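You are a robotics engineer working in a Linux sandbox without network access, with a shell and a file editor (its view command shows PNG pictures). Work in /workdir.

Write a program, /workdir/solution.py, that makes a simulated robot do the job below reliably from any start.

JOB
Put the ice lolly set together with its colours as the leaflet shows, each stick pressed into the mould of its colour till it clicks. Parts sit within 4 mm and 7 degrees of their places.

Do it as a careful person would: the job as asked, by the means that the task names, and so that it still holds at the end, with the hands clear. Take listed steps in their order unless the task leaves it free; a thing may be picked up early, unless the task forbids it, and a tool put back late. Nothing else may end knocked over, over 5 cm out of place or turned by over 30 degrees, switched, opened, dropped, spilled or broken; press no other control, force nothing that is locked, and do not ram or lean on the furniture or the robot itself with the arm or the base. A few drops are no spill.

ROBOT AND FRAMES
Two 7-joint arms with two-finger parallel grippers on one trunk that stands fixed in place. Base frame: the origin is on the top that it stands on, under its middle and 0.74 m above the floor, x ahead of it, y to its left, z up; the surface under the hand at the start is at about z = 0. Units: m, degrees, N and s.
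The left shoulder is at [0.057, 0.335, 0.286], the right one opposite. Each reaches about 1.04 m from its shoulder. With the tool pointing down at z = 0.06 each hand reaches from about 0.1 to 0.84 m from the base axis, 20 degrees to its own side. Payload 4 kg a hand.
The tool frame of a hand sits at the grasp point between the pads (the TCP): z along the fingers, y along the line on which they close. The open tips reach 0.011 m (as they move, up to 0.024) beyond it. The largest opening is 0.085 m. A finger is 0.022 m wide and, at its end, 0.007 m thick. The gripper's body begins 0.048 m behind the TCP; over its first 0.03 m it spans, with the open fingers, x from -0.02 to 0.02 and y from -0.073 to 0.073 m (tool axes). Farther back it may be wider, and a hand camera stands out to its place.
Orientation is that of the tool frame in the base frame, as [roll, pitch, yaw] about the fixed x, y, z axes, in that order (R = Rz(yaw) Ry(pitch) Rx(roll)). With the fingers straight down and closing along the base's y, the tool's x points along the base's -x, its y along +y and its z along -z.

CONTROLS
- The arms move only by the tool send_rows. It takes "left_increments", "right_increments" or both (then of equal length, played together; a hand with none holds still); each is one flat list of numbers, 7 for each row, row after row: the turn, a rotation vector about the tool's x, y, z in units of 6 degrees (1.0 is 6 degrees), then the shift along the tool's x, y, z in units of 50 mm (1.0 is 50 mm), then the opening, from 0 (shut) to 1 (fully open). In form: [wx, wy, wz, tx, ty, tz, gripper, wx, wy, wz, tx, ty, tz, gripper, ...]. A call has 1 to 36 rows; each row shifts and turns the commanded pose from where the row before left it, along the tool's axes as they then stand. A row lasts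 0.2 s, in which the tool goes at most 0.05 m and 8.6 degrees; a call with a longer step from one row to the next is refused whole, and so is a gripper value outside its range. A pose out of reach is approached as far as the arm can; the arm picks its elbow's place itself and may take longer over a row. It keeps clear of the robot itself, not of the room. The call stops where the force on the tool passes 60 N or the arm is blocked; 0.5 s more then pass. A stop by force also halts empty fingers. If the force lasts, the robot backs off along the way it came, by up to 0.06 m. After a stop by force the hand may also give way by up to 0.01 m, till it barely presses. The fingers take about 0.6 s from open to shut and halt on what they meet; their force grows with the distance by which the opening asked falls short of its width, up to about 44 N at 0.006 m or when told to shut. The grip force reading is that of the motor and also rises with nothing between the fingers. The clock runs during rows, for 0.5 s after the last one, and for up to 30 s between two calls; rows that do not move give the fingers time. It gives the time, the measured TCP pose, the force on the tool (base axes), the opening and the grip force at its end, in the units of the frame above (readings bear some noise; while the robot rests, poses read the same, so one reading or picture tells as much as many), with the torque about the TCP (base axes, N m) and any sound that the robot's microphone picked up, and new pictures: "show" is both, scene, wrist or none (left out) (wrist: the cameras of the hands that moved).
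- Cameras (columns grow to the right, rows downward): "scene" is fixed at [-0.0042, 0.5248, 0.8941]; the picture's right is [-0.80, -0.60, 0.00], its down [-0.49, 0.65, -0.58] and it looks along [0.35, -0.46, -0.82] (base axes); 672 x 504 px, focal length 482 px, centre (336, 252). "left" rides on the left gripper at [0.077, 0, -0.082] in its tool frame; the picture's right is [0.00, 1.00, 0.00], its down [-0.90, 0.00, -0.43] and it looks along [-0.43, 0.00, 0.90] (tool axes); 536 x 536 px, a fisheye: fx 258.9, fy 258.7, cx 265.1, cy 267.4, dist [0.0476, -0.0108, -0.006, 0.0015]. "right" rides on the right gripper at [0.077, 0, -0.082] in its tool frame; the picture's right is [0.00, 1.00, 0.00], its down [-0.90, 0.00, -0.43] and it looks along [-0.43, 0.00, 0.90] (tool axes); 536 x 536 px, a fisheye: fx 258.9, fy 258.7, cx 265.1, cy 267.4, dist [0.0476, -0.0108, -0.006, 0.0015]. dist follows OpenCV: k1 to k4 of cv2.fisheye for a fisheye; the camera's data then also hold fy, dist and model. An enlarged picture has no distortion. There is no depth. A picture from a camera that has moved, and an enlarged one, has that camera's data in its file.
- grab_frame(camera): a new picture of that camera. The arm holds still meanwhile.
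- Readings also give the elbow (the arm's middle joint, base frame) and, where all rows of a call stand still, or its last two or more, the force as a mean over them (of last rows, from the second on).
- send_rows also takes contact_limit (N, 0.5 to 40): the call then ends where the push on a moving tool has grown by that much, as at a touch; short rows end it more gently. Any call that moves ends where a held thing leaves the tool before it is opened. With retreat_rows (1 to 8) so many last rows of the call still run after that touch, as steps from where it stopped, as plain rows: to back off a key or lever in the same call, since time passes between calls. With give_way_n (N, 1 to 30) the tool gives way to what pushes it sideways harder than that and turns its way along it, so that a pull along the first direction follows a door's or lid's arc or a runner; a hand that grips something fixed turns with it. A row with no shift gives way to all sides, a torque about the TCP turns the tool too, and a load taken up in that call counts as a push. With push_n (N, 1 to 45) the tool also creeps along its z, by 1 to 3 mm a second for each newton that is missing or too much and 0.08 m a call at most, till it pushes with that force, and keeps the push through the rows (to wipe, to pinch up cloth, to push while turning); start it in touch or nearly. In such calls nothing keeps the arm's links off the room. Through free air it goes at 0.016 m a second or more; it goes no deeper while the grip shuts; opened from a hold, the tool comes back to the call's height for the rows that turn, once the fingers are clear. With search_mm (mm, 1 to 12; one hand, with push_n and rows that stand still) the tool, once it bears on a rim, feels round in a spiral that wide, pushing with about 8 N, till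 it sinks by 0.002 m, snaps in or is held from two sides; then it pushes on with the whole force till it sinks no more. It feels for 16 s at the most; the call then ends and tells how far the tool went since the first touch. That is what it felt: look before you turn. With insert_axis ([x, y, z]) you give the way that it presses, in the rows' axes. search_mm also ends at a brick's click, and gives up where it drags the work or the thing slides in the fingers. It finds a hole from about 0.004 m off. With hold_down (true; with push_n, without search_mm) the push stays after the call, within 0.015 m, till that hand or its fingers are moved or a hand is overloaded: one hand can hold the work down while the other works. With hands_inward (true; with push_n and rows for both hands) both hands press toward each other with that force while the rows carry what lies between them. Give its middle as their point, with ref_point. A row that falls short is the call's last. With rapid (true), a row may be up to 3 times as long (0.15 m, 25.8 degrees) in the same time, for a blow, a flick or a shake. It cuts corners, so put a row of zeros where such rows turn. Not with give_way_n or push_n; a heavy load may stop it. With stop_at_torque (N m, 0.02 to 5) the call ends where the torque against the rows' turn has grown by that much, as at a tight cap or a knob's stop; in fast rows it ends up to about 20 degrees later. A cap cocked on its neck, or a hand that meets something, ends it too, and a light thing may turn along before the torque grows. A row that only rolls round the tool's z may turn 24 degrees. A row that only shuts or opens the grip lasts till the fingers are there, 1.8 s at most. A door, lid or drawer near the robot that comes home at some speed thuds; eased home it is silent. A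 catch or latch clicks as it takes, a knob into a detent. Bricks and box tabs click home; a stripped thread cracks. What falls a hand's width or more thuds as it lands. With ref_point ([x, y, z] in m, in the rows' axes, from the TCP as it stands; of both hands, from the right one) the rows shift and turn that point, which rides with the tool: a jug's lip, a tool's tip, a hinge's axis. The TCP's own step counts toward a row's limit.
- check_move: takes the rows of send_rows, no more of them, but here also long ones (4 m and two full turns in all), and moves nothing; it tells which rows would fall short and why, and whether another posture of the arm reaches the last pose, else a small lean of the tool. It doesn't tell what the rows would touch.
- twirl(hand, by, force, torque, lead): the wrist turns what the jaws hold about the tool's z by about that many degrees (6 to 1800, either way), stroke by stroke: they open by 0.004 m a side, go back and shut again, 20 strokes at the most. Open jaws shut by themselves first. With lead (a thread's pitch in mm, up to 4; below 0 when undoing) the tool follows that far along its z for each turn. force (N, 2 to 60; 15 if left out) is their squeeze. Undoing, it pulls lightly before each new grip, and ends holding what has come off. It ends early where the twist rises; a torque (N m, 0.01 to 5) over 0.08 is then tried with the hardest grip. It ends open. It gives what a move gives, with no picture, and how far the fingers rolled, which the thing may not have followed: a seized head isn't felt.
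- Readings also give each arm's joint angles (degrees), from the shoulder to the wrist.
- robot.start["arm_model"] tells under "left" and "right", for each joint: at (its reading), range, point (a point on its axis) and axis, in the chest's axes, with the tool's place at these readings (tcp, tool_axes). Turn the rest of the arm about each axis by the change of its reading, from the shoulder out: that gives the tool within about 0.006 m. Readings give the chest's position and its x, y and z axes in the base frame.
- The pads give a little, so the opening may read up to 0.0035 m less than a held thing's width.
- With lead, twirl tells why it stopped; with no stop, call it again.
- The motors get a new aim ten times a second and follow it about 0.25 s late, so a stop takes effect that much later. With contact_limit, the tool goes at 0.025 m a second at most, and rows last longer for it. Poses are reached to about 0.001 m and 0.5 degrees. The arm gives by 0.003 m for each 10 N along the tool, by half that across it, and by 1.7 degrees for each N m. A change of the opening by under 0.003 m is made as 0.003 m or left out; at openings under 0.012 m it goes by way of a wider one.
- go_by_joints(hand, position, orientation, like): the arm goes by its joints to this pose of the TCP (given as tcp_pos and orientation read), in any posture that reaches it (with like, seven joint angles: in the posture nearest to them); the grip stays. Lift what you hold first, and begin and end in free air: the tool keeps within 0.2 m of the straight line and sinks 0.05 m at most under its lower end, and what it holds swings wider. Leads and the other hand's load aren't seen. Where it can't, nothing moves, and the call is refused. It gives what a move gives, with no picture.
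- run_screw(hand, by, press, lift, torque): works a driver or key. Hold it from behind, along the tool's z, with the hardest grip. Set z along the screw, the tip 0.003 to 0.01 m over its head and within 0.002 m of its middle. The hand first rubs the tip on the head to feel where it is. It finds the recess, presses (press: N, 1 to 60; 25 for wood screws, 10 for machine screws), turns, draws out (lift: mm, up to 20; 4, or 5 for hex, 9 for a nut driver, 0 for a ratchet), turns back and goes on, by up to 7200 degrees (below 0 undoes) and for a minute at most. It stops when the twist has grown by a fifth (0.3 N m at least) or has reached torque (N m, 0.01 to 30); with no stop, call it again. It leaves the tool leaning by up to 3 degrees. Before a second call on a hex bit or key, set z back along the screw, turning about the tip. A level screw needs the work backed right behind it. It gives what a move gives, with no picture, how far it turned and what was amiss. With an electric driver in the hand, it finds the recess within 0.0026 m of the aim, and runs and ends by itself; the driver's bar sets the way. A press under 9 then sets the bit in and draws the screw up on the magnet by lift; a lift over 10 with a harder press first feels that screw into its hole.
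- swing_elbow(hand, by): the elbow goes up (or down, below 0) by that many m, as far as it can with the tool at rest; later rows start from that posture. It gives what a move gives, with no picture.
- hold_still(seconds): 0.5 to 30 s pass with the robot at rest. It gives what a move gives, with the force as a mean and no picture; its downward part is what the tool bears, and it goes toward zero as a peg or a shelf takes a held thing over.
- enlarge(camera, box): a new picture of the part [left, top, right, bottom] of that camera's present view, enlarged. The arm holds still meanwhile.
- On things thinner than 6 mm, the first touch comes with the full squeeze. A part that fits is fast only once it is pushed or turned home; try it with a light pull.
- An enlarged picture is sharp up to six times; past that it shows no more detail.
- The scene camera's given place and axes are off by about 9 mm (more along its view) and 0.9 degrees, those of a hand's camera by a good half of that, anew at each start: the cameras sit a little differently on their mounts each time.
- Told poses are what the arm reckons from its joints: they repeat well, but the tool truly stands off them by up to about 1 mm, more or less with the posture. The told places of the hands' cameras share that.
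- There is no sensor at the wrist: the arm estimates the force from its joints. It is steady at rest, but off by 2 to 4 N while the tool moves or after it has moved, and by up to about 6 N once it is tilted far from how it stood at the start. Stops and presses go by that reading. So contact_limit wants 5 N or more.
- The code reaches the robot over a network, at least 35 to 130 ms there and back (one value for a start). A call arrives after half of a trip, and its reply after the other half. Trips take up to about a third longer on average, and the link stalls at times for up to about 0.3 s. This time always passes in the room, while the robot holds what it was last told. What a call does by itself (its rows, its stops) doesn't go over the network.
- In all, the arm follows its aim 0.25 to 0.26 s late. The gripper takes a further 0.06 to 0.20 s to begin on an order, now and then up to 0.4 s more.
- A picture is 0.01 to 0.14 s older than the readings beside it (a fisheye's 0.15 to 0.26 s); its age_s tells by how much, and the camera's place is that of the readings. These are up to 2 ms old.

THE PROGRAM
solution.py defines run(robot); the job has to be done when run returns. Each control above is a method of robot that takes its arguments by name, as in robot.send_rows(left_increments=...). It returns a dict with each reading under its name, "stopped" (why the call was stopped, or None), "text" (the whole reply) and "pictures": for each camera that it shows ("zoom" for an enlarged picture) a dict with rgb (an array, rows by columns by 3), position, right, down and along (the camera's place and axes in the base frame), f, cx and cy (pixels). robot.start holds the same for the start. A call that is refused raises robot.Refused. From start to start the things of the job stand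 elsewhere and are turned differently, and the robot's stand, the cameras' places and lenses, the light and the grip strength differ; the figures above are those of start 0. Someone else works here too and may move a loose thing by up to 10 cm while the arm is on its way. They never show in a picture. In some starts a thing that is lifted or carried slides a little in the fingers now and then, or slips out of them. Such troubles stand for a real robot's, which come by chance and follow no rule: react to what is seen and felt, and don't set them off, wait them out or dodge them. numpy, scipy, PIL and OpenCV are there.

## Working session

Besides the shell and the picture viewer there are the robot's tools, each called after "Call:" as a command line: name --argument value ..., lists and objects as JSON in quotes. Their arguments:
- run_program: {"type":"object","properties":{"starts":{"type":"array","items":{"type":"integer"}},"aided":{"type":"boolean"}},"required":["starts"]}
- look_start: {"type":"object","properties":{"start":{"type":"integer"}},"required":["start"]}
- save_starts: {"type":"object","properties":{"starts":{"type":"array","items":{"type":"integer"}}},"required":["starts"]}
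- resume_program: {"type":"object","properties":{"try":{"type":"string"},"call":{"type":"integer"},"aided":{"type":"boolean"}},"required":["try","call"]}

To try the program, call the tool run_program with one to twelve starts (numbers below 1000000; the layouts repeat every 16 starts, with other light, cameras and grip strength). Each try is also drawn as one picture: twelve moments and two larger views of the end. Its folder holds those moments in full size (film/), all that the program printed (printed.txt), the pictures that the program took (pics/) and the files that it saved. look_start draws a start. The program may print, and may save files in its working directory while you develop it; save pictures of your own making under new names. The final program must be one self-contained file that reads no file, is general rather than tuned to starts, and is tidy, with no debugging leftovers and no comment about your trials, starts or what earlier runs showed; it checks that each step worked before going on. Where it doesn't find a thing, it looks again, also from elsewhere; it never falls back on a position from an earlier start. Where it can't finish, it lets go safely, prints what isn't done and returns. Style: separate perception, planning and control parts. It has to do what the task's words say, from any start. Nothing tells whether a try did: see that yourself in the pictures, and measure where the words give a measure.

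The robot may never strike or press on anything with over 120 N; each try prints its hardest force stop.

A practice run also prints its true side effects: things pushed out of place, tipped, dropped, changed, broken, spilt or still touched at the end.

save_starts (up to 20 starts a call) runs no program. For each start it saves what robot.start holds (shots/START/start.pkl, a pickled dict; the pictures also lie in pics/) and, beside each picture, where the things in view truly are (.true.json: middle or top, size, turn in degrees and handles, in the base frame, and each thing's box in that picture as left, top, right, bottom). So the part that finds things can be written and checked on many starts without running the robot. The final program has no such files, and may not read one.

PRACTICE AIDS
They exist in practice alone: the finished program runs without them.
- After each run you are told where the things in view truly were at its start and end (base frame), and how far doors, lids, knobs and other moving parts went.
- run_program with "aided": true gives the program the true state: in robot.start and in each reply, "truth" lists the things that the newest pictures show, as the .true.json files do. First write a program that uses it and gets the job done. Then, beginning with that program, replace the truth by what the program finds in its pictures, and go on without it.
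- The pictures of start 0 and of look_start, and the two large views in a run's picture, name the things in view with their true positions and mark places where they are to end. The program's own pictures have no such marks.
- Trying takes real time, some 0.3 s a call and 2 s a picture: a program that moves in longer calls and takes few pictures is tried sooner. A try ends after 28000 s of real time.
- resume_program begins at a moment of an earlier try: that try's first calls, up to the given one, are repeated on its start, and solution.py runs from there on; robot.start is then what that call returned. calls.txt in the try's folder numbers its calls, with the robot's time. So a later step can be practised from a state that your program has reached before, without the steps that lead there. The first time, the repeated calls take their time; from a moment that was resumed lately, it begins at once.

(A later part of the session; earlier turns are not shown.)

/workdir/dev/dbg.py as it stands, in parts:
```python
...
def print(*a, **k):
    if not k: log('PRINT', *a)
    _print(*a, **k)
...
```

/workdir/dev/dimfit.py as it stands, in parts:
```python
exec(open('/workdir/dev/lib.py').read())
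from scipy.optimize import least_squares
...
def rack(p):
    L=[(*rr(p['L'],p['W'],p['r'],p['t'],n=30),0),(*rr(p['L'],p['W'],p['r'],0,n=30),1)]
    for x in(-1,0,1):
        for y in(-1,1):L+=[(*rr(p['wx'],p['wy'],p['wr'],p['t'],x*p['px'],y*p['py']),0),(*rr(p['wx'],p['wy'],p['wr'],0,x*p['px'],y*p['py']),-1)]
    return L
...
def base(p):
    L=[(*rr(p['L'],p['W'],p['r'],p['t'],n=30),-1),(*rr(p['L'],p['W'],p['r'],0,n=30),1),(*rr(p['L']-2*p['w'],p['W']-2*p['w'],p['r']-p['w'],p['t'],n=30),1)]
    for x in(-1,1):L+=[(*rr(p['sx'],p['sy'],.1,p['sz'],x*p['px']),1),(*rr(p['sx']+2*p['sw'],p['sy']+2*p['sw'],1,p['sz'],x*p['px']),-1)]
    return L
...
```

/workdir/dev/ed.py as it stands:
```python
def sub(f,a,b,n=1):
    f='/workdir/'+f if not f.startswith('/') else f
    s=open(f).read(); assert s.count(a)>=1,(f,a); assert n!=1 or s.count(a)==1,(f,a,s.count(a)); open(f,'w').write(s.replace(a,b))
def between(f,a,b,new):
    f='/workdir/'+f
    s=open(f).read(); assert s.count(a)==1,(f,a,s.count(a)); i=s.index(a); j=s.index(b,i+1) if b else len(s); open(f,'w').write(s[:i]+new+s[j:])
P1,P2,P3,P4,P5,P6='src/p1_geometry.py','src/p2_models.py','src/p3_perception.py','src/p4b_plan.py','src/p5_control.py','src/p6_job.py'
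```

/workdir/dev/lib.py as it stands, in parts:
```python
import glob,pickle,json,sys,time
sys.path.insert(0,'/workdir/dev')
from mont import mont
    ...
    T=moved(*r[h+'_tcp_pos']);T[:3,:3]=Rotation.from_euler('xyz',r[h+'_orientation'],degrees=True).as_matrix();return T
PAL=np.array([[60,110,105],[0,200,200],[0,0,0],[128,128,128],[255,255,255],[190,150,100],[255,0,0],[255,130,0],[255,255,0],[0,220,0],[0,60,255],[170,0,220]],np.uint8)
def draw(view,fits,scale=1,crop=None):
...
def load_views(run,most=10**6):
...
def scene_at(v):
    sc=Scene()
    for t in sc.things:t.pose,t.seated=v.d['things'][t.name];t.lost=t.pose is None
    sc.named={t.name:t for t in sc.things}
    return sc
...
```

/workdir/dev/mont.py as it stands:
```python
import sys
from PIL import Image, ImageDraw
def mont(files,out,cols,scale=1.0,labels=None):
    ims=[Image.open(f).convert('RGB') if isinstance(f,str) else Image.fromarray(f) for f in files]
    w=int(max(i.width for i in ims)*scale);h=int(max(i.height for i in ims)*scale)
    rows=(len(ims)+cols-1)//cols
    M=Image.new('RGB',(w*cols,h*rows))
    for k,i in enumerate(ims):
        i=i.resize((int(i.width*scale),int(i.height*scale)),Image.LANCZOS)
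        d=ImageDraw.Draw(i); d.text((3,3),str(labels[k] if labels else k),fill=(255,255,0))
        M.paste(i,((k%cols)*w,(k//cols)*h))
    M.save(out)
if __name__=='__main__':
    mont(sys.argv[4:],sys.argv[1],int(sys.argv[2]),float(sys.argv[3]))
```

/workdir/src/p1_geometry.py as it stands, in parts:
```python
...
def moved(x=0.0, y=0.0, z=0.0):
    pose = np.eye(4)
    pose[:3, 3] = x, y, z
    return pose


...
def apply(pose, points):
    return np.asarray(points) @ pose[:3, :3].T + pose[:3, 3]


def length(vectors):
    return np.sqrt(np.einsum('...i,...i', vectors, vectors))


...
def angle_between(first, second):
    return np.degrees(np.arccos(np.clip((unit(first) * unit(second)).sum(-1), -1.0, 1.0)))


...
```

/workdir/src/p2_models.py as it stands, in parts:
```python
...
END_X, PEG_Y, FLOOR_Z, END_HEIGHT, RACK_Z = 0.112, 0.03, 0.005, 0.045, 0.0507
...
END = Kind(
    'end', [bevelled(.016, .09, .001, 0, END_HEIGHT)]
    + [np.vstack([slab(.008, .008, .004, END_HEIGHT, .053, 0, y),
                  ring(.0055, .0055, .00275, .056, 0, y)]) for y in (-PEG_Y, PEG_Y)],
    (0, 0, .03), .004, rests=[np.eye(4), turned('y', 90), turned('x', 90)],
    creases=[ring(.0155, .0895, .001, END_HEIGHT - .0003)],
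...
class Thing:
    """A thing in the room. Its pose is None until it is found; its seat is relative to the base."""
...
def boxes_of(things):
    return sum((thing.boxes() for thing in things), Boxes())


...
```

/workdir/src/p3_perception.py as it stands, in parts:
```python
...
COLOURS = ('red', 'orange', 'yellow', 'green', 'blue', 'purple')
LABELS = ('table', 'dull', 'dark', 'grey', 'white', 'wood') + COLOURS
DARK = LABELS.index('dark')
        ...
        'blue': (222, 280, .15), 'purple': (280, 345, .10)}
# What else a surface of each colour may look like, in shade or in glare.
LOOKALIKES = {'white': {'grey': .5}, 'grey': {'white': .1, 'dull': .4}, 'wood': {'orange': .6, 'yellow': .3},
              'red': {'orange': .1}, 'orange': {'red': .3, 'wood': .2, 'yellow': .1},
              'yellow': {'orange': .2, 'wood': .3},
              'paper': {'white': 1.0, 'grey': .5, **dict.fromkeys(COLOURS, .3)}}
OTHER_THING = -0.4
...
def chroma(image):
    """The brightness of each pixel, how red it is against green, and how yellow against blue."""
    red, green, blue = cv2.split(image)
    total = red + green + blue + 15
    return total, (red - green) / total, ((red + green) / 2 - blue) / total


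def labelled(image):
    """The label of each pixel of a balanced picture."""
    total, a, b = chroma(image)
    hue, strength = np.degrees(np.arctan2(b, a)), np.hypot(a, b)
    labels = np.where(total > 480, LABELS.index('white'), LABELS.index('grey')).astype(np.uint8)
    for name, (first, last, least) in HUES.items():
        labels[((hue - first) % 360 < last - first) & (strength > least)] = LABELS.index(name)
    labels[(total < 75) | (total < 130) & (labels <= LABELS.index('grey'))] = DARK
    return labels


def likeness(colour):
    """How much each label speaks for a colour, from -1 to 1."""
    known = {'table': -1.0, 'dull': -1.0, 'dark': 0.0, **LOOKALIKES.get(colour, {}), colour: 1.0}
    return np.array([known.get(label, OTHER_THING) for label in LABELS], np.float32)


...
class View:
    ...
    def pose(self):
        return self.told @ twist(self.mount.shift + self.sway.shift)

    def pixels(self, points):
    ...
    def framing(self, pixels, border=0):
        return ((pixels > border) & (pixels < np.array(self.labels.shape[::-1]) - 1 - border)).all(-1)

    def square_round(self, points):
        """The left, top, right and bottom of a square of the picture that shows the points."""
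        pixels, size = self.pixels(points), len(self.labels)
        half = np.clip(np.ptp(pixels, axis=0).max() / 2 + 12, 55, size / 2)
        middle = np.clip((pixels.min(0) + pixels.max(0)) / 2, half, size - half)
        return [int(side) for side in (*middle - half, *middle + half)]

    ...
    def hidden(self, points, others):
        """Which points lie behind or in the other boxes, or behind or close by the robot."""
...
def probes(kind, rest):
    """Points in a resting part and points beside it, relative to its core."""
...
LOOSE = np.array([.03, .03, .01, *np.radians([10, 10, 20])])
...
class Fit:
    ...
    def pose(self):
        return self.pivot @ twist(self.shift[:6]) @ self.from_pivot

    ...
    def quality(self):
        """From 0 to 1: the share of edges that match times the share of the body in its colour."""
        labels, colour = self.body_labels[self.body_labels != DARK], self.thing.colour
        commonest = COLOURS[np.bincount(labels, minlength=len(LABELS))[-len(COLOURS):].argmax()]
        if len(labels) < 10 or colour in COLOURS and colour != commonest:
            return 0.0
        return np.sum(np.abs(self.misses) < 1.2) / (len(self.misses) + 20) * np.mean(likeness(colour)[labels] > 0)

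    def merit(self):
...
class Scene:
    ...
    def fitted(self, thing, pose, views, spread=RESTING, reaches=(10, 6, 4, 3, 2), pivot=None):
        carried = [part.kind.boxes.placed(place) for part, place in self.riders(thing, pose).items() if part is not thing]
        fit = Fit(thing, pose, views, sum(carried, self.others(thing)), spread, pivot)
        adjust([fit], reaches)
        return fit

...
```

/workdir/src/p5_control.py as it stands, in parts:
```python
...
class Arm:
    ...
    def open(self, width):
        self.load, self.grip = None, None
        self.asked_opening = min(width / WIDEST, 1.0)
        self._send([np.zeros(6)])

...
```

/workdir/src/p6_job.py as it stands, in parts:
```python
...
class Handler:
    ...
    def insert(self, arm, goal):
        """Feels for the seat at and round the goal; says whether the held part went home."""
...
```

View /tmp/m.png

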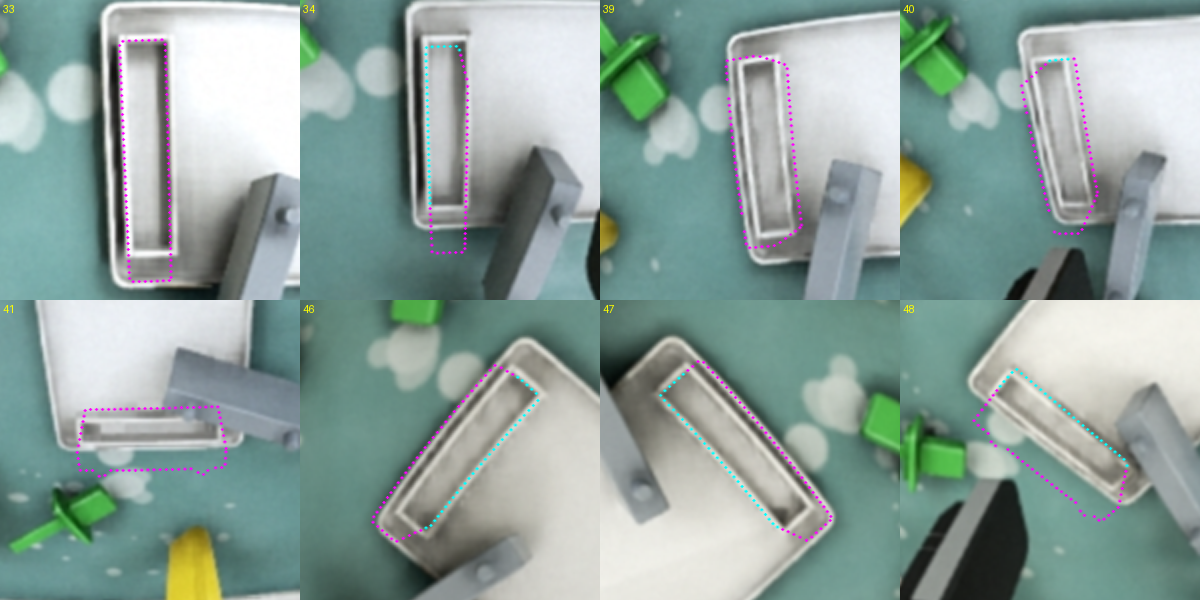

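```bash
cd /workdir; cat > /tmp/t40.py <<'E'
import sys;sys.path.insert(0,'/workdir/dev')
from lib import *
import os
np.set_printoptions(precision=3)
for run in sorted(glob.glob('/workdir/runs/01[89]_*')+glob.glob('/workdir/runs/023_*')):
    run=os.path.basename(run);V=load_views(run,36);E=[];S=[];Z=[]
    last=scene_at(V[-1])
    for v in V[1:]:
        sc=scene_at(v)
        if v.no<=12: sc=scene_at(V[13])
        if sc.base.pose is None or sc.rack.seated or v.d['load']=='rack':continue
        def stat(t,pose):
            k=END;inner=apply(pose,probes(k,0)[0]@k.rests[0][:3,:3]+k.core)
            if length(inner[0]-v.pose[:3,3])>.4:return
            px=v.pixels(inner);ok=v.framing(px,3)&~v.hidden(inner,boxes_of(o for o in sc.things if o is not t))&(angle_between(inner-v.pose[:3,3],v.pose[:3,2])<55)
            if ok.sum()<40:return
            c,r=np.rint(px[ok]).astype(int).T;tot,a,b=chroma((v.image*v.gains)[r,c][None]);lab=v.labels[r,c]
            g=(lab==LABELS.index('grey'))|(lab==LABELS.index('white'))
            return (np.median(b[0][g]),np.median(a[0][g]),np.median(tot[0][g])) if g.sum()>20 else None
        for t in sc.ends:
            if t.pose is not None and not (v.d['load']==t.name):
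                s=stat(t,t.pose)
                if s:(Z if t.seated else E).append(s)
        for x in(-END_X,END_X):
            p=sc.base.pose@moved(x,0,FLOOR_Z)
            if all(t.pose is not None and length((t.pose-p)[:2,3])>.06 for t in sc.ends):
                s=stat(None,p)
                if s:S.append(s)
    f=lambda A:'%2d b %5.0f %5.0f %5.0f tot %3.0f'%(len(A),*np.percentile(np.array(A)[:,0]*1e3,(0,50,100)),np.median(np.array(A)[:,2])) if A else '-'
    print(run[:3],run[9:].ljust(2),'loose',f(E),'| seated',f(Z),'| socket',f(S),flush=True)
E
OMP_NUM_THREADS=1 timeout 560 python /tmp/t40.py
```

```text
018 0  loose 11 b   -15   -11    -7 tot 344 | seated  7 b   -16   -10    -6 tot 320 | socket  9 b     8    20    27 tot 411
018 1  loose 12 b   -20    -9    -6 tot 371 | seated  7 b   -13   -12    -9 tot 363 | socket  3 b    23    24    31 tot 354
018 10 loose 14 b   -17   -13    -8 tot 395 | seated  6 b   -14    -8    -5 tot 335 | socket 10 b     7    14    18 tot 397
018 11 loose 13 b   -14   -10    -6 tot 364 | seated  7 b   -13    -9     3 tot 298 | socket  3 b    18    21    29 tot 378
018 14 loose  9 b   -12   -11    -9 tot 424 | seated  7 b   -14    -9    -7 tot 376 | socket  3 b    19    26    39 tot 326
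018 2  loose  9 b   -14   -11    -6 tot 355 | seated  9 b   -16   -12    -4 tot 342 | socket  5 b    12    20    25 tot 415
018 3  loose 11 b   -12   -10    -6 tot 348 | seated  8 b   -14    -9     0 tot 372 | socket  4 b    18    21    24 tot 394
018 7  loose  9 b   -11   -10    -7 tot 361 | seated  6 b   -13    -9    -7 tot 361 | socket  2 b    28    29    29 tot 311Traceback (most recent call last):
  File "/tmp/t40.py", line 10, in <module>
    if v.no<=12: sc=scene_at(V[13])
                             ~^^^^
IndexError: list index out of range
```

```bash
cd /workdir; sed -i 's/    last=scene_at(V\[-1\])/    if len(V)<20 or run[:3]=="018" and run[9:] not in ("9",):continue/' /tmp/t40.py; OMP_NUM_THREADS=1 timeout 560 python /tmp/t40.py
```

```text
018 9  loose 12 b   -14   -10    -7 tot 376 | seated  7 b   -13   -11    -5 tot 396 | socket  5 b     8    20    23 tot 431
019 12 loose 12 b   -15   -13    -2 tot 374 | seated  4 b   -10    -7    -0 tot 351 | socket  5 b    16    24    33 tot 330
019 13 loose  8 b   -11   -10    -8 tot 392 | seated  6 b   -14   -12    -6 tot 323 | socket  2 b    19    20    20 tot 419
019 15 loose  9 b   -13   -11    -2 tot 375 | seated  7 b   -16   -15     1 tot 347 | socket  5 b     5    15    20 tot 373
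019 24 loose 10 b   -14    -8    -7 tot 352 | seated  7 b   -14    -9    -6 tot 323 | socket  3 b    18    25    30 tot 336
019 4  loose 12 b   -12    -9    -2 tot 372 | seated  6 b   -11   -10    -2 tot 335 | socket  5 b     9    20    28 tot 382
019 5  loose 13 b   -16   -13    -6 tot 359 | seated  8 b   -13   -10    -7 tot 333 | socket  4 b     2    12    32 tot 499
019 6  loose 12 b   -19   -14    -7 tot 344 | seated - | socket  6 b    17    22    27 tot 372
023 34 loose 11 b   -13    -9    -4 tot 383 | seated  7 b   -13   -11    -3 tot 334 | socket  5 b    17    20    23 tot 415
023 36 loose 26 b   -14   -10    12 tot 346 | seated  2 b   -13   -12   -12 tot 320 | socket  3 b    14    15    28 tot 361
023 37 loose 16 b   -19   -13    -7 tot 354 | seated  8 b   -15   -12    -5 tot 327 | socket  5 b    -2    18    39 tot 456
023 38 loose 13 b   -14   -11    -6 tot 363 | seated  1 b    -2    -2    -2 tot 331 | socket  7 b    18    19    23 tot 405
023 40 loose 16 b   -14   -12    -9 tot 386 | seated  2 b   -12   -12   -11 tot 395 | socket  8 b    15    18    26 tot 322
023 41 loose 17 b   -19    -9    13 tot 394 | seated  8 b   -11    -8    -5 tot 346 | socket  5 b     5    18    22 tot 458
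023 42 loose 14 b   -14   -10    -6 tot 381 | seated  6 b   -13   -12     0 tot 349 | socket  6 b    10    14    24 tot 403
023 43 loose 12 b    -9    -8    -5 tot 370 | seated  7 b   -13    -9    -3 tot 342 | socket  2 b    24    27    29 tot 351
```

```bash
cd /workdir; cp src/p3_perception.py /tmp/p3_old.py; python - <<'E'
exec(open('/workdir/dev/ed.py').read())
sub(P3,"LABELS = ('table', 'dull', 'dark', 'grey', 'white', 'wood') + COLOURS","LABELS = ('table', 'dull', 'dark', 'grey', 'shade', 'white', 'wood') + COLOURS")
sub(P3,"""LOOKALIKES = {'white': {'grey': .5}, 'grey': {'white': .1, 'dull': .4}, 'wood': {'orange': .6, 'yellow': .3},
              'red': {'orange': .1}, 'orange': {'red': .3, 'wood': .2, 'yellow': .1},
              'yellow': {'orange': .2, 'wood': .3},
              'paper': {'white': 1.0, 'grey': .5, **dict.fromkeys(COLOURS, .3)}}""",
"""LOOKALIKES = {'white': {'shade': .5, 'grey': .5}, 'grey': {'white': 0.0, 'shade': 0.0, 'dull': .4},
              'wood': {'orange': .6, 'yellow': .3}, 'red': {'orange': .1},
              'orange': {'red': .3, 'wood': .2, 'yellow': .1}, 'yellow': {'orange': .2, 'wood': .3},
              'paper': {'white': 1.0, 'shade': .5, 'grey': .5, **dict.fromkeys(COLOURS, .3)}}
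# The grey of the ends is a little cool, whereas white plastic in the shade looks a little warm.
WARMEST_GREY = 0.007""")
sub(P3,"""    labels = np.where(total > 480, LABELS.index('white'), LABELS.index('grey')).astype(np.uint8)
""","""    labels = np.where(total > 480, LABELS.index('white'), LABELS.index('shade')).astype(np.uint8)
    labels[(b < WARMEST_GREY) & (total < 540)] = LABELS.index('grey')
""")
sub(P3,"(labels <= LABELS.index('grey'))] = DARK","(labels <= LABELS.index('shade'))] = DARK")
E
cat > /tmp/t41.py <<'E'
import sys;sys.path.insert(0,'/workdir/dev')
from lib import *
import os,lib
OLD=dict(vars(lib));exec(open('/tmp/p3_old.py').read(),OLD)
np.set_printoptions(precision=2)
for run in sorted(glob.glob('/workdir/runs/01[89]_*')+glob.glob('/workdir/runs/023_*'))[int(sys.argv[1])::2]:
    run=os.path.basename(run);V=load_views(run,34);R={k:[] for k in 'LHZS'}
    if len(V)<20:continue
    for v in V[13:]:
        sc=scene_at(v)
        if sc.base.pose is None or sc.rack.seated or v.d['load']=='rack':continue
        o=copy.copy(v);o.labels=OLD['labelled'](v.image*v.gains)
        def both(t,pose):
            if length(apply(pose,END.core)-v.pose[:3,3])>.33:return
            f=sc.fitted(t,pose,[v],LOOSE/3)
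            if len(f.misses)<40 or f.shown<.5:return
            g=OLD['Fit'](t,pose,[o],f.others,LOOSE/3);OLD['adjust']([g]);return g.quality,f.quality
        for t in sc.ends:
            if t.pose is not None:
                s=both(t,t.pose)
                if s and (s[0]>.3 or s[1]>.3):R['H' if v.d['load']==t.name else 'Z' if t.seated else 'L'].append(s)
        for x in(-END_X,END_X):
            p=sc.base.pose@moved(x,0,FLOOR_Z)
            if all(t.pose is not None and length((t.pose-p)[:2,3])>.06 for t in sc.ends):
                s=both(Thing(END,'grey'),p)
                if s:R['S'].append(s)
    f=lambda A:'%2d %.2f>%.2f worst %+.2f'%(len(A),*np.mean(A,0),np.diff(A).min()) if A else '-'
    print(run[:3],run[9:].ljust(2),*(k+f(R[k]) for k in 'LHZ'),'| S max',np.max(R['S'],0) if R['S'] else '',flush=True)
E
(OMP_NUM_THREADS=1 timeout 560 python /tmp/t41.py 0 > /tmp/a.txt 2>&1 &); OMP_NUM_THREADS=1 timeout 560 python /tmp/t41.py 1; sleep 8; cat /tmp/a.txt
```

```text
018 1  L 8 0.84>0.82 worst -0.07 H 8 0.78>0.76 worst -0.07 Z 6 0.77>0.76 worst -0.06 | S max [0.27 0.02]
018 11 L12 0.79>0.79 worst -0.06 H 8 0.80>0.78 worst -0.07 Z 5 0.76>0.65 worst -0.18 | S max [0.37 0.07]
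018 2  L 9 0.80>0.80 worst -0.01 H 4 0.78>0.71 worst -0.10 Z 7 0.76>0.75 worst -0.04 | S max [0.06 0.02]
018 7  L 8 0.83>0.82 worst -0.03 H 8 0.77>0.76 worst -0.04 Z 5 0.75>0.80 worst -0.01 | S max [0.01 0.  ]
018 9  L10 0.81>0.79 worst -0.15 H 2 0.76>0.54 worst -0.26 Z 5 0.73>0.72 worst -0.12 | S max [0.44 0.08]
019 13 L 8 0.79>0.78 worst -0.07 H 4 0.71>0.75 worst +0.01 Z 3 0.70>0.66 worst -0.12 | S max [0.04 0.01]
019 24 L 9 0.79>0.77 worst -0.05 H 8 0.73>0.75 worst -0.03 Z 6 0.72>0.71 worst -0.07 | S max [0.77 0.05]
019 5  L14 0.77>0.76 worst -0.07 H 8 0.77>0.76 worst -0.07 Z 8 0.72>0.72 worst -0.03 | S max [0.17 0.01]
023 34 L 9 0.82>0.80 worst -0.05 H 4 0.81>0.68 worst -0.22 Z 5 0.78>0.73 worst -0.08 | S max [0.07 0.03]
023 37 L14 0.80>0.79 worst -0.06 H 8 0.74>0.76 worst -0.13 Z 8 0.76>0.73 worst -0.15 | S max [0.26 0.03]
023 40 L10 0.82>0.77 worst -0.39 H14 0.77>0.75 worst -0.06 Z- | S max [0.66 0.08]
023 42 L12 0.75>0.74 worst -0.12 H 6 0.80>0.71 worst -0.26 Z 3 0.65>0.59 worst -0.12 | S max [0.43 0.05]
018 0  L 8 0.82>0.79 worst -0.11 H 8 0.78>0.78 worst -0.05 Z 6 0.71>0.73 worst -0.03 | S max [0.4  0.11]
018 10 L10 0.80>0.78 worst -0.09 H- Z 4 0.74>0.67 worst -0.19 | S max [0.72 0.2 ]
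018 14 L 9 0.83>0.79 worst -0.09 H 8 0.79>0.77 worst -0.05 Z 7 0.68>0.72 worst -0.05 | S max [0.06 0.02]
018 3  L12 0.72>0.71 worst -0.04 H 2 0.86>0.73 worst -0.14 Z 5 0.75>0.77 worst -0.00 | S max [0.11 0.03]
019 12 L11 0.79>0.79 worst -0.01 H 8 0.63>0.61 worst -0.09 Z 2 0.83>0.80 worst -0.06 | S max [0.04 0.07]
019 15 L 8 0.80>0.76 worst -0.22 H 8 0.79>0.66 worst -0.23 Z 7 0.73>0.71 worst -0.18 | S max [0.17 0.05]
019 4  L10 0.80>0.75 worst -0.23 H 8 0.80>0.81 worst -0.03 Z 6 0.71>0.75 worst -0.02 | S max [0.03 0.03]
019 6  L10 0.75>0.73 worst -0.14 H 2 0.79>0.74 worst -0.06 Z- | S max [0.78 0.03]
023 36 L23 0.77>0.69 worst -0.38 H 4 0.78>0.78 worst -0.03 Z- | S max [0.05 0.01]
023 38 L 9 0.77>0.77 worst +0.00 H- Z- | S max [0.73 0.01]
023 41 L12 0.79>0.76 worst -0.11 H 4 0.75>0.79 worst -0.02 Z 7 0.69>0.67 worst -0.10 | S max [0.34 0.07]
023 43 L12 0.81>0.79 worst -0.11 H 8 0.80>0.80 worst -0.02 Z 6 0.71>0.68 worst -0.19 | S max [0.16 0.04]
```

```bash
cd /workdir; cat > /tmp/t42.py <<'E'
import sys;sys.path.insert(0,'/workdir/dev')
from lib import *
import os,lib
OLD=dict(vars(lib));exec(open('/tmp/p3_old.py').read(),OLD);ims=[];L=[]
for run in ('023_start36','023_start40','023_start42','018_start9','019_start15','019_start4'):
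    V=load_views(run,34)
    for v in V[13:]:
        sc=scene_at(v)
        if sc.base.pose is None or sc.rack.seated or v.d['load']=='rack':continue
        o=copy.copy(v);o.labels=OLD['labelled'](v.image*v.gains)
        for t in sc.ends:
            if t.pose is None or length(t.core-v.pose[:3,3])>.33:continue
            f=sc.fitted(t,t.pose,[v],LOOSE/3)
            if len(f.misses)<40 or f.shown<.5:continue
            g=OLD['Fit'](t,t.pose,[o],f.others,LOOSE/3);OLD['adjust']([g])
            if g.quality-f.quality>.2:
                qs=[]
                for w in (.010,.013):
                    lib.WARMEST_GREY=w;u=copy.copy(v);u.labels=labelled(v.image*v.gains);qs.append(round(sc.fitted(t,t.pose,[u],LOOSE/3).quality,2))
                lib.WARMEST_GREY=.007
                print(run,v.no,t.name,'%.2f %.2f'%(g.quality,f.quality),*qs)
                x0,y0,x1,y1=v.square_round(apply(t.pose,END.points));ims.append(np.hstack([cv2.resize(a[y0:y1,x0:x1],(150,150),interpolation=cv2.INTER_AREA) for a in (np.clip(v.image,0,255).astype(np.uint8),np.insert(PAL,4,[200,170,170],0)[v.labels])]));L.append(str(v.no))
mont(ims,'/tmp/m.png',4,1,L)
E
OMP_NUM_THREADS=1 python /tmp/t42.py
```

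```text
023_start36 14 second end 0.71 0.44 0.52 0.62
023_start36 17 second end 0.80 0.54 0.59 0.65
023_start36 23 second end 0.83 0.58 0.62 0.68
023_start36 27 second end 0.79 0.54 0.58 0.67
023_start36 29 second end 0.79 0.41 0.48 0.55
023_start40 33 second end 0.79 0.40 0.42 0.45
023_start42 22 second end 0.80 0.54 0.53 0.54
023_start42 24 second end 0.81 0.57 0.57 0.56
018_start9 31 second end 0.68 0.41 0.45 0.47
019_start15 20 first end 0.86 0.63 0.67 0.72
019_start15 26 second end 0.90 0.67 0.71 0.79
019_start4 15 second end 0.80 0.58 0.6 0.65
```

View /tmp/m.png

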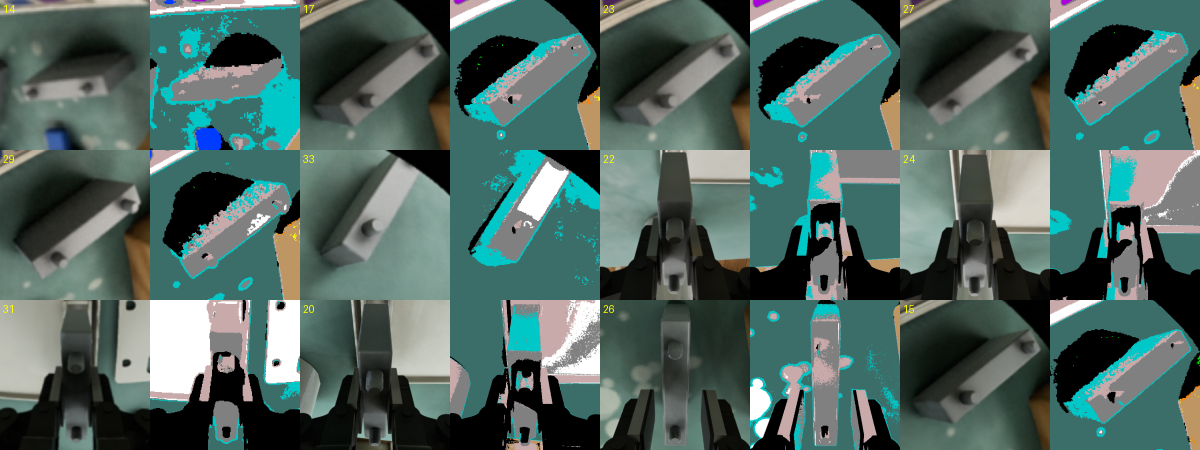

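```bash
cd /workdir; python - <<'E'
exec(open('/workdir/dev/ed.py').read())
sub(P3,"LOOKALIKES = {'white': {'shade': .5, 'grey': .5}, 'grey': {'white': 0.0, 'shade': 0.0, 'dull': .4},","FAINT = 0.05\nLOOKALIKES = {'white': {'shade': .5, 'grey': .5}, 'grey': {'white': FAINT, 'shade': FAINT, 'dull': .4},")
sub(P3,"# What else a surface of each colour may look like, in shade or in glare.\n","# What else a surface of each colour may look like, in shade or in glare; faint likeness may cover half of it.\n")
sub(P3,"""        return np.sum(np.abs(self.misses) < 1.2) / (len(self.misses) + 20) * np.mean(likeness(colour)[labels] > 0)
""","""        alike = likeness(colour)[labels]
        share = min(np.mean(alike > 0), 2 * np.mean(alike > 1.5 * FAINT))
        return np.sum(np.abs(self.misses) < 1.2) / (len(self.misses) + 20) * share
""")
s=open('dev/lib.py').read().replace("[128,128,128],[255,255,255]","[128,128,128],[200,170,170],[255,255,255]");open('dev/lib.py','w').write(s)
E
(OMP_NUM_THREADS=1 timeout 560 python /tmp/t41.py 0 > /tmp/a.txt 2>&1 &); OMP_NUM_THREADS=1 timeout 560 python /tmp/t41.py 1 > /tmp/b.txt; sleep 8; cat /tmp/a.txt /tmp/b.txt | sed 's/worst //g' | cut -c1-110 | awk '{print}' | head -n 24
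```

```text
018 0  L 8 0.82>0.80 -0.09 H 8 0.78>0.79 -0.02 Z 6 0.71>0.73 -0.03 | S max [0.4  0.29]
018 10 L10 0.80>0.78 -0.11 H- Z 4 0.74>0.72 -0.08 | S max [0.72 0.45]
018 14 L 9 0.83>0.83 -0.01 H 8 0.79>0.78 -0.05 Z 7 0.68>0.73 -0.03 | S max [0.06 0.02]
018 3  L12 0.72>0.71 -0.05 H 2 0.86>0.84 -0.03 Z 5 0.75>0.76 -0.00 | S max [0.11 0.06]
019 12 L11 0.79>0.79 +0.00 H 8 0.63>0.63 -0.02 Z 2 0.83>0.82 -0.01 | S max [0.48 0.13]
019 15 L 8 0.80>0.80 -0.02 H 8 0.79>0.80 -0.02 Z 7 0.73>0.76 -0.01 | S max [0.17 0.11]
019 4  L10 0.80>0.80 -0.01 H 8 0.80>0.81 -0.03 Z 6 0.71>0.75 -0.01 | S max [0.03 0.06]
019 6  L10 0.75>0.75 -0.00 H 2 0.79>0.74 -0.06 Z- | S max [0.78 0.06]
023 36 L23 0.77>0.77 -0.01 H 4 0.78>0.78 -0.02 Z- | S max [0.05 0.03]
023 38 L 9 0.77>0.77 +0.00 H- Z- | S max [0.73 0.02]
023 41 L12 0.79>0.78 -0.08 H 4 0.75>0.79 -0.02 Z 7 0.69>0.70 -0.05 | S max [0.34 0.15]
023 43 L12 0.81>0.80 -0.10 H 8 0.80>0.81 -0.00 Z 6 0.71>0.76 +0.00 | S max [0.16 0.07]
018 1  L 8 0.84>0.83 -0.06 H 8 0.78>0.77 -0.08 Z 6 0.77>0.76 -0.06 | S max [0.27 0.04]
018 11 L12 0.79>0.79 -0.09 H 8 0.80>0.80 -0.04 Z 5 0.76>0.73 -0.09 | S max [0.37 0.15]
018 2  L 9 0.80>0.81 -0.00 H 4 0.78>0.73 -0.10 Z 7 0.76>0.76 -0.01 | S max [0.06 0.05]
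018 7  L 8 0.83>0.83 -0.01 H 8 0.77>0.77 -0.04 Z 5 0.75>0.79 -0.06 | S max [0.01 0.01]
018 9  L10 0.81>0.80 -0.10 H 2 0.76>0.74 -0.04 Z 5 0.73>0.74 -0.08 | S max [0.44 0.17]
019 13 L 8 0.79>0.79 -0.04 H 4 0.71>0.76 +0.01 Z 3 0.70>0.67 -0.10 | S max [0.04 0.03]
019 24 L 9 0.79>0.77 -0.05 H 8 0.73>0.76 -0.02 Z 6 0.72>0.72 -0.07 | S max [0.77 0.1 ]
019 5  L14 0.77>0.77 -0.07 H 8 0.77>0.78 -0.03 Z 8 0.72>0.73 -0.01 | S max [0.17 0.03]
023 34 L 9 0.82>0.82 -0.02 H 4 0.81>0.81 -0.02 Z 5 0.78>0.74 -0.09 | S max [0.07 0.05]
023 37 L14 0.80>0.80 -0.05 H 8 0.74>0.78 -0.07 Z 8 0.76>0.75 -0.04 | S max [0.26 0.05]
023 40 L10 0.82>0.82 -0.02 H14 0.77>0.76 -0.05 Z- | S max [0.66 0.15]
023 42 L12 0.75>0.74 -0.06 H 6 0.80>0.80 -0.02 Z 3 0.65>0.62 -0.07 | S max [0.43 0.08]
```

```bash
cd /workdir; awk '$1>=1830' runs/023_start38/log.txt | grep -v "look_at\|DOUBT\|contact_limit': 6.0.*row\|seated" | cut -c1-135 | sed -n '1,14p'; echo ...; grep "STRESS\|PRINT\|DRAG" runs/023_start38/log.txt | cut -c1-110 | tail -n +25 | awk '{k=$0; sub(/^ *[0-9]+ /,"",k); if(k!=p)print; p=k}' | head -n 24
```

```text
 1830   inserted False [-2.2 -2.1 17.5]
 1832 PRINT Trying again: the rack did not go home.
 1832 PLAN #1240 rack ('0.1', None, None, 'right p0 lean0 pen0') 0.0s
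 1834    held rack v134 q0.96 f0.98 n835 (199.0 -57.7 210.6|0.3 -0.3 91.2) shift [ 0.2 -0.   0.1  0.4  0.5 -0.1 -0.1] 2.8s
 1834    refit base v134 q0.74 f0.88 n114 (399.3 -54.2 -0.0|-0.0 -0.0 -88.9) shift [ 0.   0.2 -0.  -0.   0.   0.  -0.2] 
 1840    held rack v135 q0.91 f0.90 n556 (399.0 -53.9 170.5|0.2 -0.2 91.3) shift [-0.1 -0.5 -0.  -0.1 -0.1 -0.1 -0. ] 1.5s
 1846    held rack v136 q0.94 f0.95 n555 (399.9 -54.2 76.1|-0.4 0.0 90.8) shift [-0.2  0.2 -0.1 -0.2  0.1  0.  -0. ] 1.5s
 1850   insert (399.0 -54.5 70.5|0.1 -0.2 91.3) goal (399.3 -54.2 50.7|0.0 0.0 91.1)
 1856    #1255 send r {'contact_limit': 10} [399.  -54.3  87.7] F [ 2.5 -3.8  1.4] w11.9 row 6 : 
 1864    #1262 send r {'contact_limit': 10} [399.5 -55.   87.3] F [ 2.  -4.   1.1] w11.9 row 5 : 
 1872    #1269 send r {'contact_limit': 10} [398.6 -52.7  87.7] F [ 2.5 -5.1  0.5] w11.9 row 5 : 
 1879    #1276 send r {'contact_limit': 10} [399.3 -56.7  89.2] F [ 3.2 -3.9  0.2] w11.9 row 5 : 
 1890    #1286 send r {'contact_limit': 10} [402.1 -54.4  88.9] F [ 2.4 -3.4  0. ] w11.9 row 5 : 
 1897    #1293 send r {'contact_limit': 10} [398.9 -54.8  84.7] F [ 3.1 -2.2  0.7] w11.9 row 5 : 
...
 2075 PRINT Trying again: the rack is not where it was.
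 2277 PRINT Looking everything over: the orange mould keeps going wrong.
 2325 PRINT Trying again: the rack is not where it was.
 2364 PRINT Looking everything over: the orange mould slipped out of the right hand.
 2651 PRINT Looking everything over: the orange mould is nowhere to be seen.
 3480 PRINT Not done: red mould, orange mould, yellow mould, green mould, blue mould, purple mould, red stick,
```

```bash
cd /workdir; awk '$1>=2190 && $1<=2370' runs/023_start38/log.txt | grep -v "DOUBT\|seated" | cut -c1-150 | tail -n 32; grep -n "go_by_joints" runs/023_start38/calls.txt | awk -F'[ :]+' '1' | tail -n 400 | head -n 0; head -c 600 runs/023_start38/calls.txt
```

```text
 2286   TRUTH mould rack ([0.411, -0.046, 0.064], 90.0, 25) mine (404.2 -47.7 50.7|0.0 0.0 -90.1)
 2286 LOCATE orange mould
 2286  look_at [ 620. -140.    0.]
 2292    best orange mould v209 q0.76 f0.75 n263 (619.8 -136.8 -2.3|1.2 -1.2 90.1) shift [ 3.7 -0.5 -8.2  1.4  1.  19.1 -0.3] 2.5s
 2292   TRUTH orange lolly mould ([0.621, -0.14, 0.04], -90.0, 0) mine (619.8 -136.8 -0.1|1.2 -1.2 90.1)
 2292 PLAN #1500 orange mould ('1.6', 'right p1 lean2 pen0', None, 'right p1 lean0 pen0') 0.1s
 2303    refit orange mould v211 q0.91 f0.94 n355 (619.6 -139.7 0.2|-0.1 -0.0 89.8) shift [-1.5 -1.7  0.2  0.  -0.1 -0.4 -0.8] 
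 2306    refit orange mould v213 q0.77 f0.74 n780 (619.7 -139.8 -0.2|-0.1 -0.0 89.6) shift [ 0.1 -0.1 -0.2  0.  -0.1 -0.2 -0.7] 
 2312    #1512 send r {'contact_limit': 6.0} [ 619.5 -139.7   81.6] F [ 2.7 -4.1 -1. ] w67.3 
 2316 PLAN #1514 orange mould ('0.5', None, None, 'right p1 lean0 pen0') 0.1s
 2318    held orange mould v215 q0.86 f0.83 n396 (436.8 -48.7 124.5|-0.4 0.2 89.4) shift [-0.6  0.8  0.1 -0.2  0.4  0.7 -1.1] 1.2s
 2318    refit rack v215 q0.52 f0.37 n433 (404.8 -47.5 50.9|-0.0 -0.0 -93.2) shift [ 0.5  0.2  0.2 -0.   0.  -3.   0.1] 
 2325    held orange mould v217 q0.85 f0.79 n408 (437.8 -49.6 69.6|-0.1 -0.1 87.2) shift [-0.3 -0.6 -0.  -0.2  0.1 -0.2 -1.1] 1.1s
 2325    refit rack v217 q0.44 f0.27 n418 (406.3 -50.8 50.7|-0.0 0.0 -93.2) shift [ 1.5 -3.3 -0.   0.   0.  -0.  -0.6] 
 2325 PRINT Trying again: the rack is not where it was.
 2325 LOCATE rack
 2325  look_at [400. -40.   0.]
 2342    best rack v219 q0.84 f0.82 n846 (405.9 -46.7 52.7|23.1 9.2 89.8) shift [ 2.5  1.3  1.6 -8.7 23.2 -0.3 -0. ] 
 2342   TRUTH mould rack ([0.411, -0.046, 0.064], 90.0, 25) mine (405.9 -46.7 50.7|0.0 0.0 -90.2)
 2342 PLAN #1530 orange mould ('0.7', None, None, 'right p1 lean1 pen0') 0.1s
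 2354    held orange mould v221 q0.85 f0.80 n400 (438.9 -47.3 124.7|-0.1 -0.1 89.8) shift [ 0.4  0.7 -0.1 -0.1 -0.  -0.  -1.1] 1.0s
 2354    refit rack v221 q0.53 f0.40 n417 (405.0 -48.0 50.8|-0.0 -0.0 -93.0) shift [-0.9 -1.3  0.1 -0.   0.  -2.8 -0.1] 
 2360    held orange mould v223 q0.84 f0.74 n399 (438.0 -49.8 69.9|-0.1 -0.3 86.6) shift [-0.   0.4  0.2  0.3  0.1  0.1 -1.1] 1.1s
 2360    refit rack v223 q0.42 f0.28 n417 (406.6 -47.0 50.6|-0.0 -0.0 -93.1) shift [ 1.6  1.  -0.1 -0.   0.  -0.1 -0.6] 
 2360 PRINT Trying again: the rack is not where it was.
 2360 LOCATE rack
 2360  look_at [400. -40.   0.]
 2364    #1541 go_b r {} [ 471.  -381.1  276.3] F [ 4.  -3.7  1.4] w0.0 stopped : the held thing left the tool heard: thud, thud
 2364 PRINT Looking everything over: the orange mould slipped out of the right hand.
 2364 LOCATE rack
 2364  look_at [400. -40.   0.]
 2367    #1542 go_b r {} [406.1 -42.7 218. ] F [ 2.1 -5.  -1.6] w0.0  heard: thud, thud
1 1.5 s send_rows
2 2.8 s send_rows
3 11.3 s go_by_joints
4 13.9 s go_by_joints
5 14.0 s grab_frame
6 15.4 s go_by_joints
7 20.2 s go_by_joints
8 20.3 s grab_frame
9 21.7 s go_by_joints
10 26.6 s go_by_joints
11 26.7 s grab_frame
12 28.1 s go_by_joints
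13 33.0 s go_by_joints
14 33.1 s grab_frame
15 40.0 s go_by_joints
16 40.1 s grab_frame
17 47.0 s go_by_joints
18 47.1 s grab_frame
19 52.0 s go_by_joints
20 52.1 s grab_frame
21 56.9 s go_by_joints
22 57.0 s grab_frame
23 62.0 s go_by_joints
24 62.1 s grab_frame
25 69.0 s go_by_joints
26 69.1 s grab_frame
27 102.5 s go_by_joints
28 106.0 s go_b
```

```bash
cd /workdir; for s in 41 42 40; do echo "== $s"; grep "PRINT\|DRAG\|PLAN.*None [0-9.]*s$" runs/023_start$s/log.txt | grep -v "(" | sed 's/PRINT //; s/Looking everything over: the /L:/; s/Trying again: /T:/; s/ slipped out of the.*/ DROP/; s/PLAN #[0-9]* /noplan /; s/ None.*//' | awk '{t=$1; $1=""; if($0!=p){printf "%s%s;",(p?" ":"") t,$0}else printf "+"; p=$0}'; echo; grep DRAG runs/023_start$s/log.txt; done; for s in 34 36 37 43; do echo "== $s"; grep "PRINT\|DRAG" runs/023_start$s/log.txt | grep -v slipped | cut -c1-100; done; grep -c STRESS runs/023*/log.txt | tr '\n' ' '
```

```text
== 41
167 L:second end DROP; 418 L:yellow mould DROP;+ 616 L:blue mould DROP; 639 noplan blue mould;+++ 1001 L:red stick DROP;+ 1360 L:green stick DROP;+ 1681 L:purple stick DROP; 1987 L:purple stick is nowhere to be seen.;+ 2466 T:the purple stick is not where it was.; 2516 T:it is unclear how the purple stick sits in the left hand.;+ 2652 The set is put together.;
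  639 DRAG blue mould ('right', array([-60.,   0.,   0.]))
== 42
219 noplan rack; 238 T:the rack is not where it was.; 440 T:the red mould cannot go in as it is held.;+ 452 noplan red mould; 506 L:red mould DROP; 592 L:yellow mould DROP;+ 982 noplan red stick; 1038 T:the red stick does not lie as it seemed.; 1079 L:red stick DROP; 1210 L:yellow stick DROP;+ 1366 T:it is unclear how the yellow stick sits in the right hand.;++ 1542 L:blue stick DROP; 1605 T:it is unclear how the blue stick sits in the left hand.; 1605 noplan blue stick; 1654 T:it is unclear how the blue stick sits in the left hand.;++ 1927 L:blue stick DROP;+ 2402 L:green stick DROP; 2528 L:purple stick DROP;+ 2758 The set is put together.;
== 40
218 T:the first end did not go home.;+ 389 L:second end DROP; 415 noplan second end;+++ 512 L:second end DROP; 533 noplan second end;+++ 757 L:orange mould DROP; 771 noplan orange mould; 847 L:orange mould DROP; 987 L:red mould DROP;+ 1325 L:purple mould DROP; 1469 L:orange stick DROP;+ 2117 The set is put together.;
  415 DRAG second end ('left', array([-56.4,  20.5,   0. ]))
  533 DRAG second end ('left', array([56.4, 20.5,  0. ]))
== 34
  137 PRINT Trying again: the second end does not sit in its place.
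  476 PRINT Trying again: the green mould does not sit in its place.
 1409 PRINT The set is put together.
== 36
 1248 PRINT Trying again: the red stick does not sit in its place.
 1692 PRINT Trying again: the rack is not where it was.
 1802 PRINT Trying again: the rack is not where it was.
 1875 PRINT The set is put together.
== 37
  910 PRINT Trying again: the red stick has shifted in the right hand.
 1536 PRINT The set is put together.
== 43
 1542 PRINT The set is put together.
runs/023_start34/log.txt:5 runs/023_start36/log.txt:9 runs/023_start37/log.txt:5 runs/023_start38/log.txt:4 runs/023_start40/log.txt:9 runs/023_start41/log.txt:9 runs/023_start42/log.txt:9 runs/023_start43/log.txt:5 
```

```bash
cd /workdir; c(){ grep -n -B$3 -A$4 -m1 "$2" runs/023_start$1/log.txt | cut -d- -f2- | cut -c1-158; echo; }; c 34 "second end does not sit" 6 5; c 34 "green mould does not sit" 5 6; c 36 "red stick does not sit" 7 6; c 36 "rack is not where" 4 5
```

```text
  128   insert (309.1 133.4 24.4|0.3 0.2 90.2) goal (309.2 133.4 5.0|0.0 0.0 90.2)
  134    #52 send r {'contact_limit': 6.0} [306.5 133.3  51.2] F [-0.5 -0.9  3.7] w16.1 row 13 : 
  134   inserted True [ 0.2  0.2 -0. ]
  137    refit base v22 q0.92 f0.91 n391 (309.1 21.5 0.2|0.0 -0.1 -89.8) shift [-0.5  0.1  0.2 -0.1 -0.   0.   0.3] 
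  137    seated second end v22 q0.77 f0.80 n191 (310.3 134.3 6.2|-0.5 -0.1 -89.6) shift [ 1.9  0.8  1.2 -0.1  0.5  0.2  0.2] 
  137    seated second end v22 q0.85 f0.91 n192 (313.3 133.8 9.2|4.0 -0.9 -89.3) shift [ 2.6  0.8  4.2 -0.9 -4.   0.5  0.3] 
38:  137 PRINT Trying again: the second end does not sit in its place.
  137 LOCATE second end
  137  look_at [300. 140.   0.]
  142    seated second end v24 q0.84 f0.92 n148 (309.9 133.8 4.7|0.2 -0.4 -89.8) shift [ 1.1  0.5 -0.3 -0.4 -0.2 -0.   0.2] 
  142    seated second end v24 q0.76 f0.69 n123 (311.8 134.1 6.4|1.8 -0.2 -89.5) shift [ 2.1  0.7  1.4 -0.2 -1.8  0.3  0.1] 
  142   TRUTH stand end ([0.537, 0.043, 0.028], 52.0, 0) mine (308.7 133.5 5.0|0.0 0.0 -89.8)

  474    #338 send l {'contact_limit': 6.0} [277.9  86.4  89.7] F [-0.4 -1.   3.6] w25.5 row 11 : 
  474   inserted True [ 0.2 -0.2 -0.7]
  476    refit rack v91 q0.51 f0.47 n480 (310.2 23.2 50.9|0.0 0.0 -88.4) shift [-1.6  1.2  0.2  0.  -0.   1.4  0.3] 
  476    seated green mould v91 q0.55 f0.60 n268 (278.5 87.0 4.7|-0.6 -0.7 -89.7) shift [ 3.6 -0.5 -0.3 -0.7  0.6 -1.3 -0.5] 
  476    seated green mould v91 q0.69 f0.73 n268 (278.1 97.6 -2.2|-1.3 4.3 -92.9) shift [ 3.7  4.7 -7.4  4.3  1.2 -4.4 -0.7] 
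155:  476 PRINT Trying again: the green mould does not sit in its place.
  476 LOCATE green mould
  476  look_at [280.  80.   0.]
  483    seated green mould v93 q0.69 f0.83 n232 (279.7 88.0 3.8|-0.1 0.1 -92.1) shift [ 4.3 -0.5 -1.2  0.1  0.1 -3.7 -0.3] 
  483    seated green mould v93 q0.73 f0.90 n230 (279.6 87.7 3.4|-0.1 -0.1 -92.4) shift [ 4.3 -0.5 -1.6 -0.1  0.1 -3.9 -0.3] 
  483   TRUTH green lolly mould ([0.278, 0.087, 0.045], 88.0, 0) mine (275.5 88.3 5.0|0.0 0.0 -88.4)
  483 PLAN #347 purple mould ('0.9', 'left p0 lean0 pen0', None, 'left p0 lean0 pen0') 0.1s

 1236   insert (240.6 -45.9 149.8|0.0 0.1 177.1) goal (240.7 -45.5 85.0|0.0 0.0 177.1)
 1244    #784 send r {'contact_limit': 6.0} [242.9 -46.8 121.6] F [1.1 1.5 1.9] w11.9 row 7 : 
 1246    #785 send r {'contact_limit': 25} [245.1 -46.3 120.5] F [1.7 1.  3.9] w11.9 row 8 :  heard: snap
 1246   inserted True [ 3.2  0.3 -1.9]
 1248    refit rack v240 q0.68 f0.72 n305 (304.1 -82.2 50.3|-0.0 -0.0 -3.0) shift [-1.2  2.4 -0.4 -0.  -0.  -0.1 -0.4] 
 1248    seated red stick v240 q0.73 f0.72 n132 (239.0 -45.2 82.0|-0.1 0.2 -3.0) shift [-0.8  0.6 -3.  -0.1  0.3 -0.1 -0.6] 
 1248    seated red stick v240 q0.85 f0.97 n129 (240.2 -45.2 79.4|-0.0 0.2 -3.1) shift [ 0.4  0.5 -5.6  0.   0.2 -0.1 -0.1] 
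397: 1248 PRINT Trying again: the red stick does not sit in its place.
 1248 LOCATE red stick
 1248  look_at [240. -40.   0.]
 1257    seated red stick v242 q0.70 f0.75 n138 (239.7 -45.0 83.1|0.1 0.3 -3.4) shift [-0.1  0.7 -1.9  0.2  0.2 -0.4 -0.8] 
 1257    seated red stick v242 q0.66 f0.70 n138 (239.7 -45.1 82.8|0.3 0.3 -3.7) shift [-0.1  0.7 -2.2  0.3  0.3 -0.7 -0.7] 
 1257   TRUTH red lolly stick ([0.239, -0.046, 0.075], 177.0, 0) mine (239.9 -45.8 85.0|0.0 0.0 -3.0)
 1257 PLAN #794 yellow stick ('6.8', 'left p3 lean31 pen1', 'right p0 lean23 pen0', 'right p0 lean0 pen0') 0.4s

 1687    seated green mould v327 q0.52 f0.78 n126 (238.6 -114.4 4.3|0.0 -0.5 -3.2) shift [ 1.   0.4 -0.7  0.  -0.5  1.2 -0.4] 
 1692    held green stick v329 q0.76 f0.86 n111 (238.3 -115.0 156.3|-0.1 0.1 175.7) shift [ 0.2  0.3 -1.5 -0.   0.2 -0.1  0.1] 0.6s
 1692    seated green mould v329 q0.63 f0.76 n128 (237.4 -114.5 4.8|0.3 -0.1 -3.1) shift [ 0.2  0.1 -0.2  0.3 -0.1  1.3 -0.4] 
 1692    refit rack v329 q0.48 f0.55 n305 (305.5 -89.0 49.8|-0.0 -0.1 -2.9) shift [ 0.  -1.9 -0.9 -0.  -0.   1.5 -0.3] 
558: 1692 PRINT Trying again: the rack is not where it was.
 1692 LOCATE rack
 1692  look_at [300. -80.   0.]
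 1712    best rack v331 q0.91 f0.96 n426 (305.1 -82.2 47.7|-0.2 0.2 177.2) shift [-0.1 -0.1 -2.3  0.1 -0.1  0.   0.2] 
 1712   TRUTH mould rack ([0.305, -0.083, 0.065], 177.0, 0) mine (305.1 -82.2 50.7|0.0 0.0 -2.8)
 1712 PLAN #1067 green stick ('0.9', None, None, 'left p0 lean0 pen0') 0.2s
```

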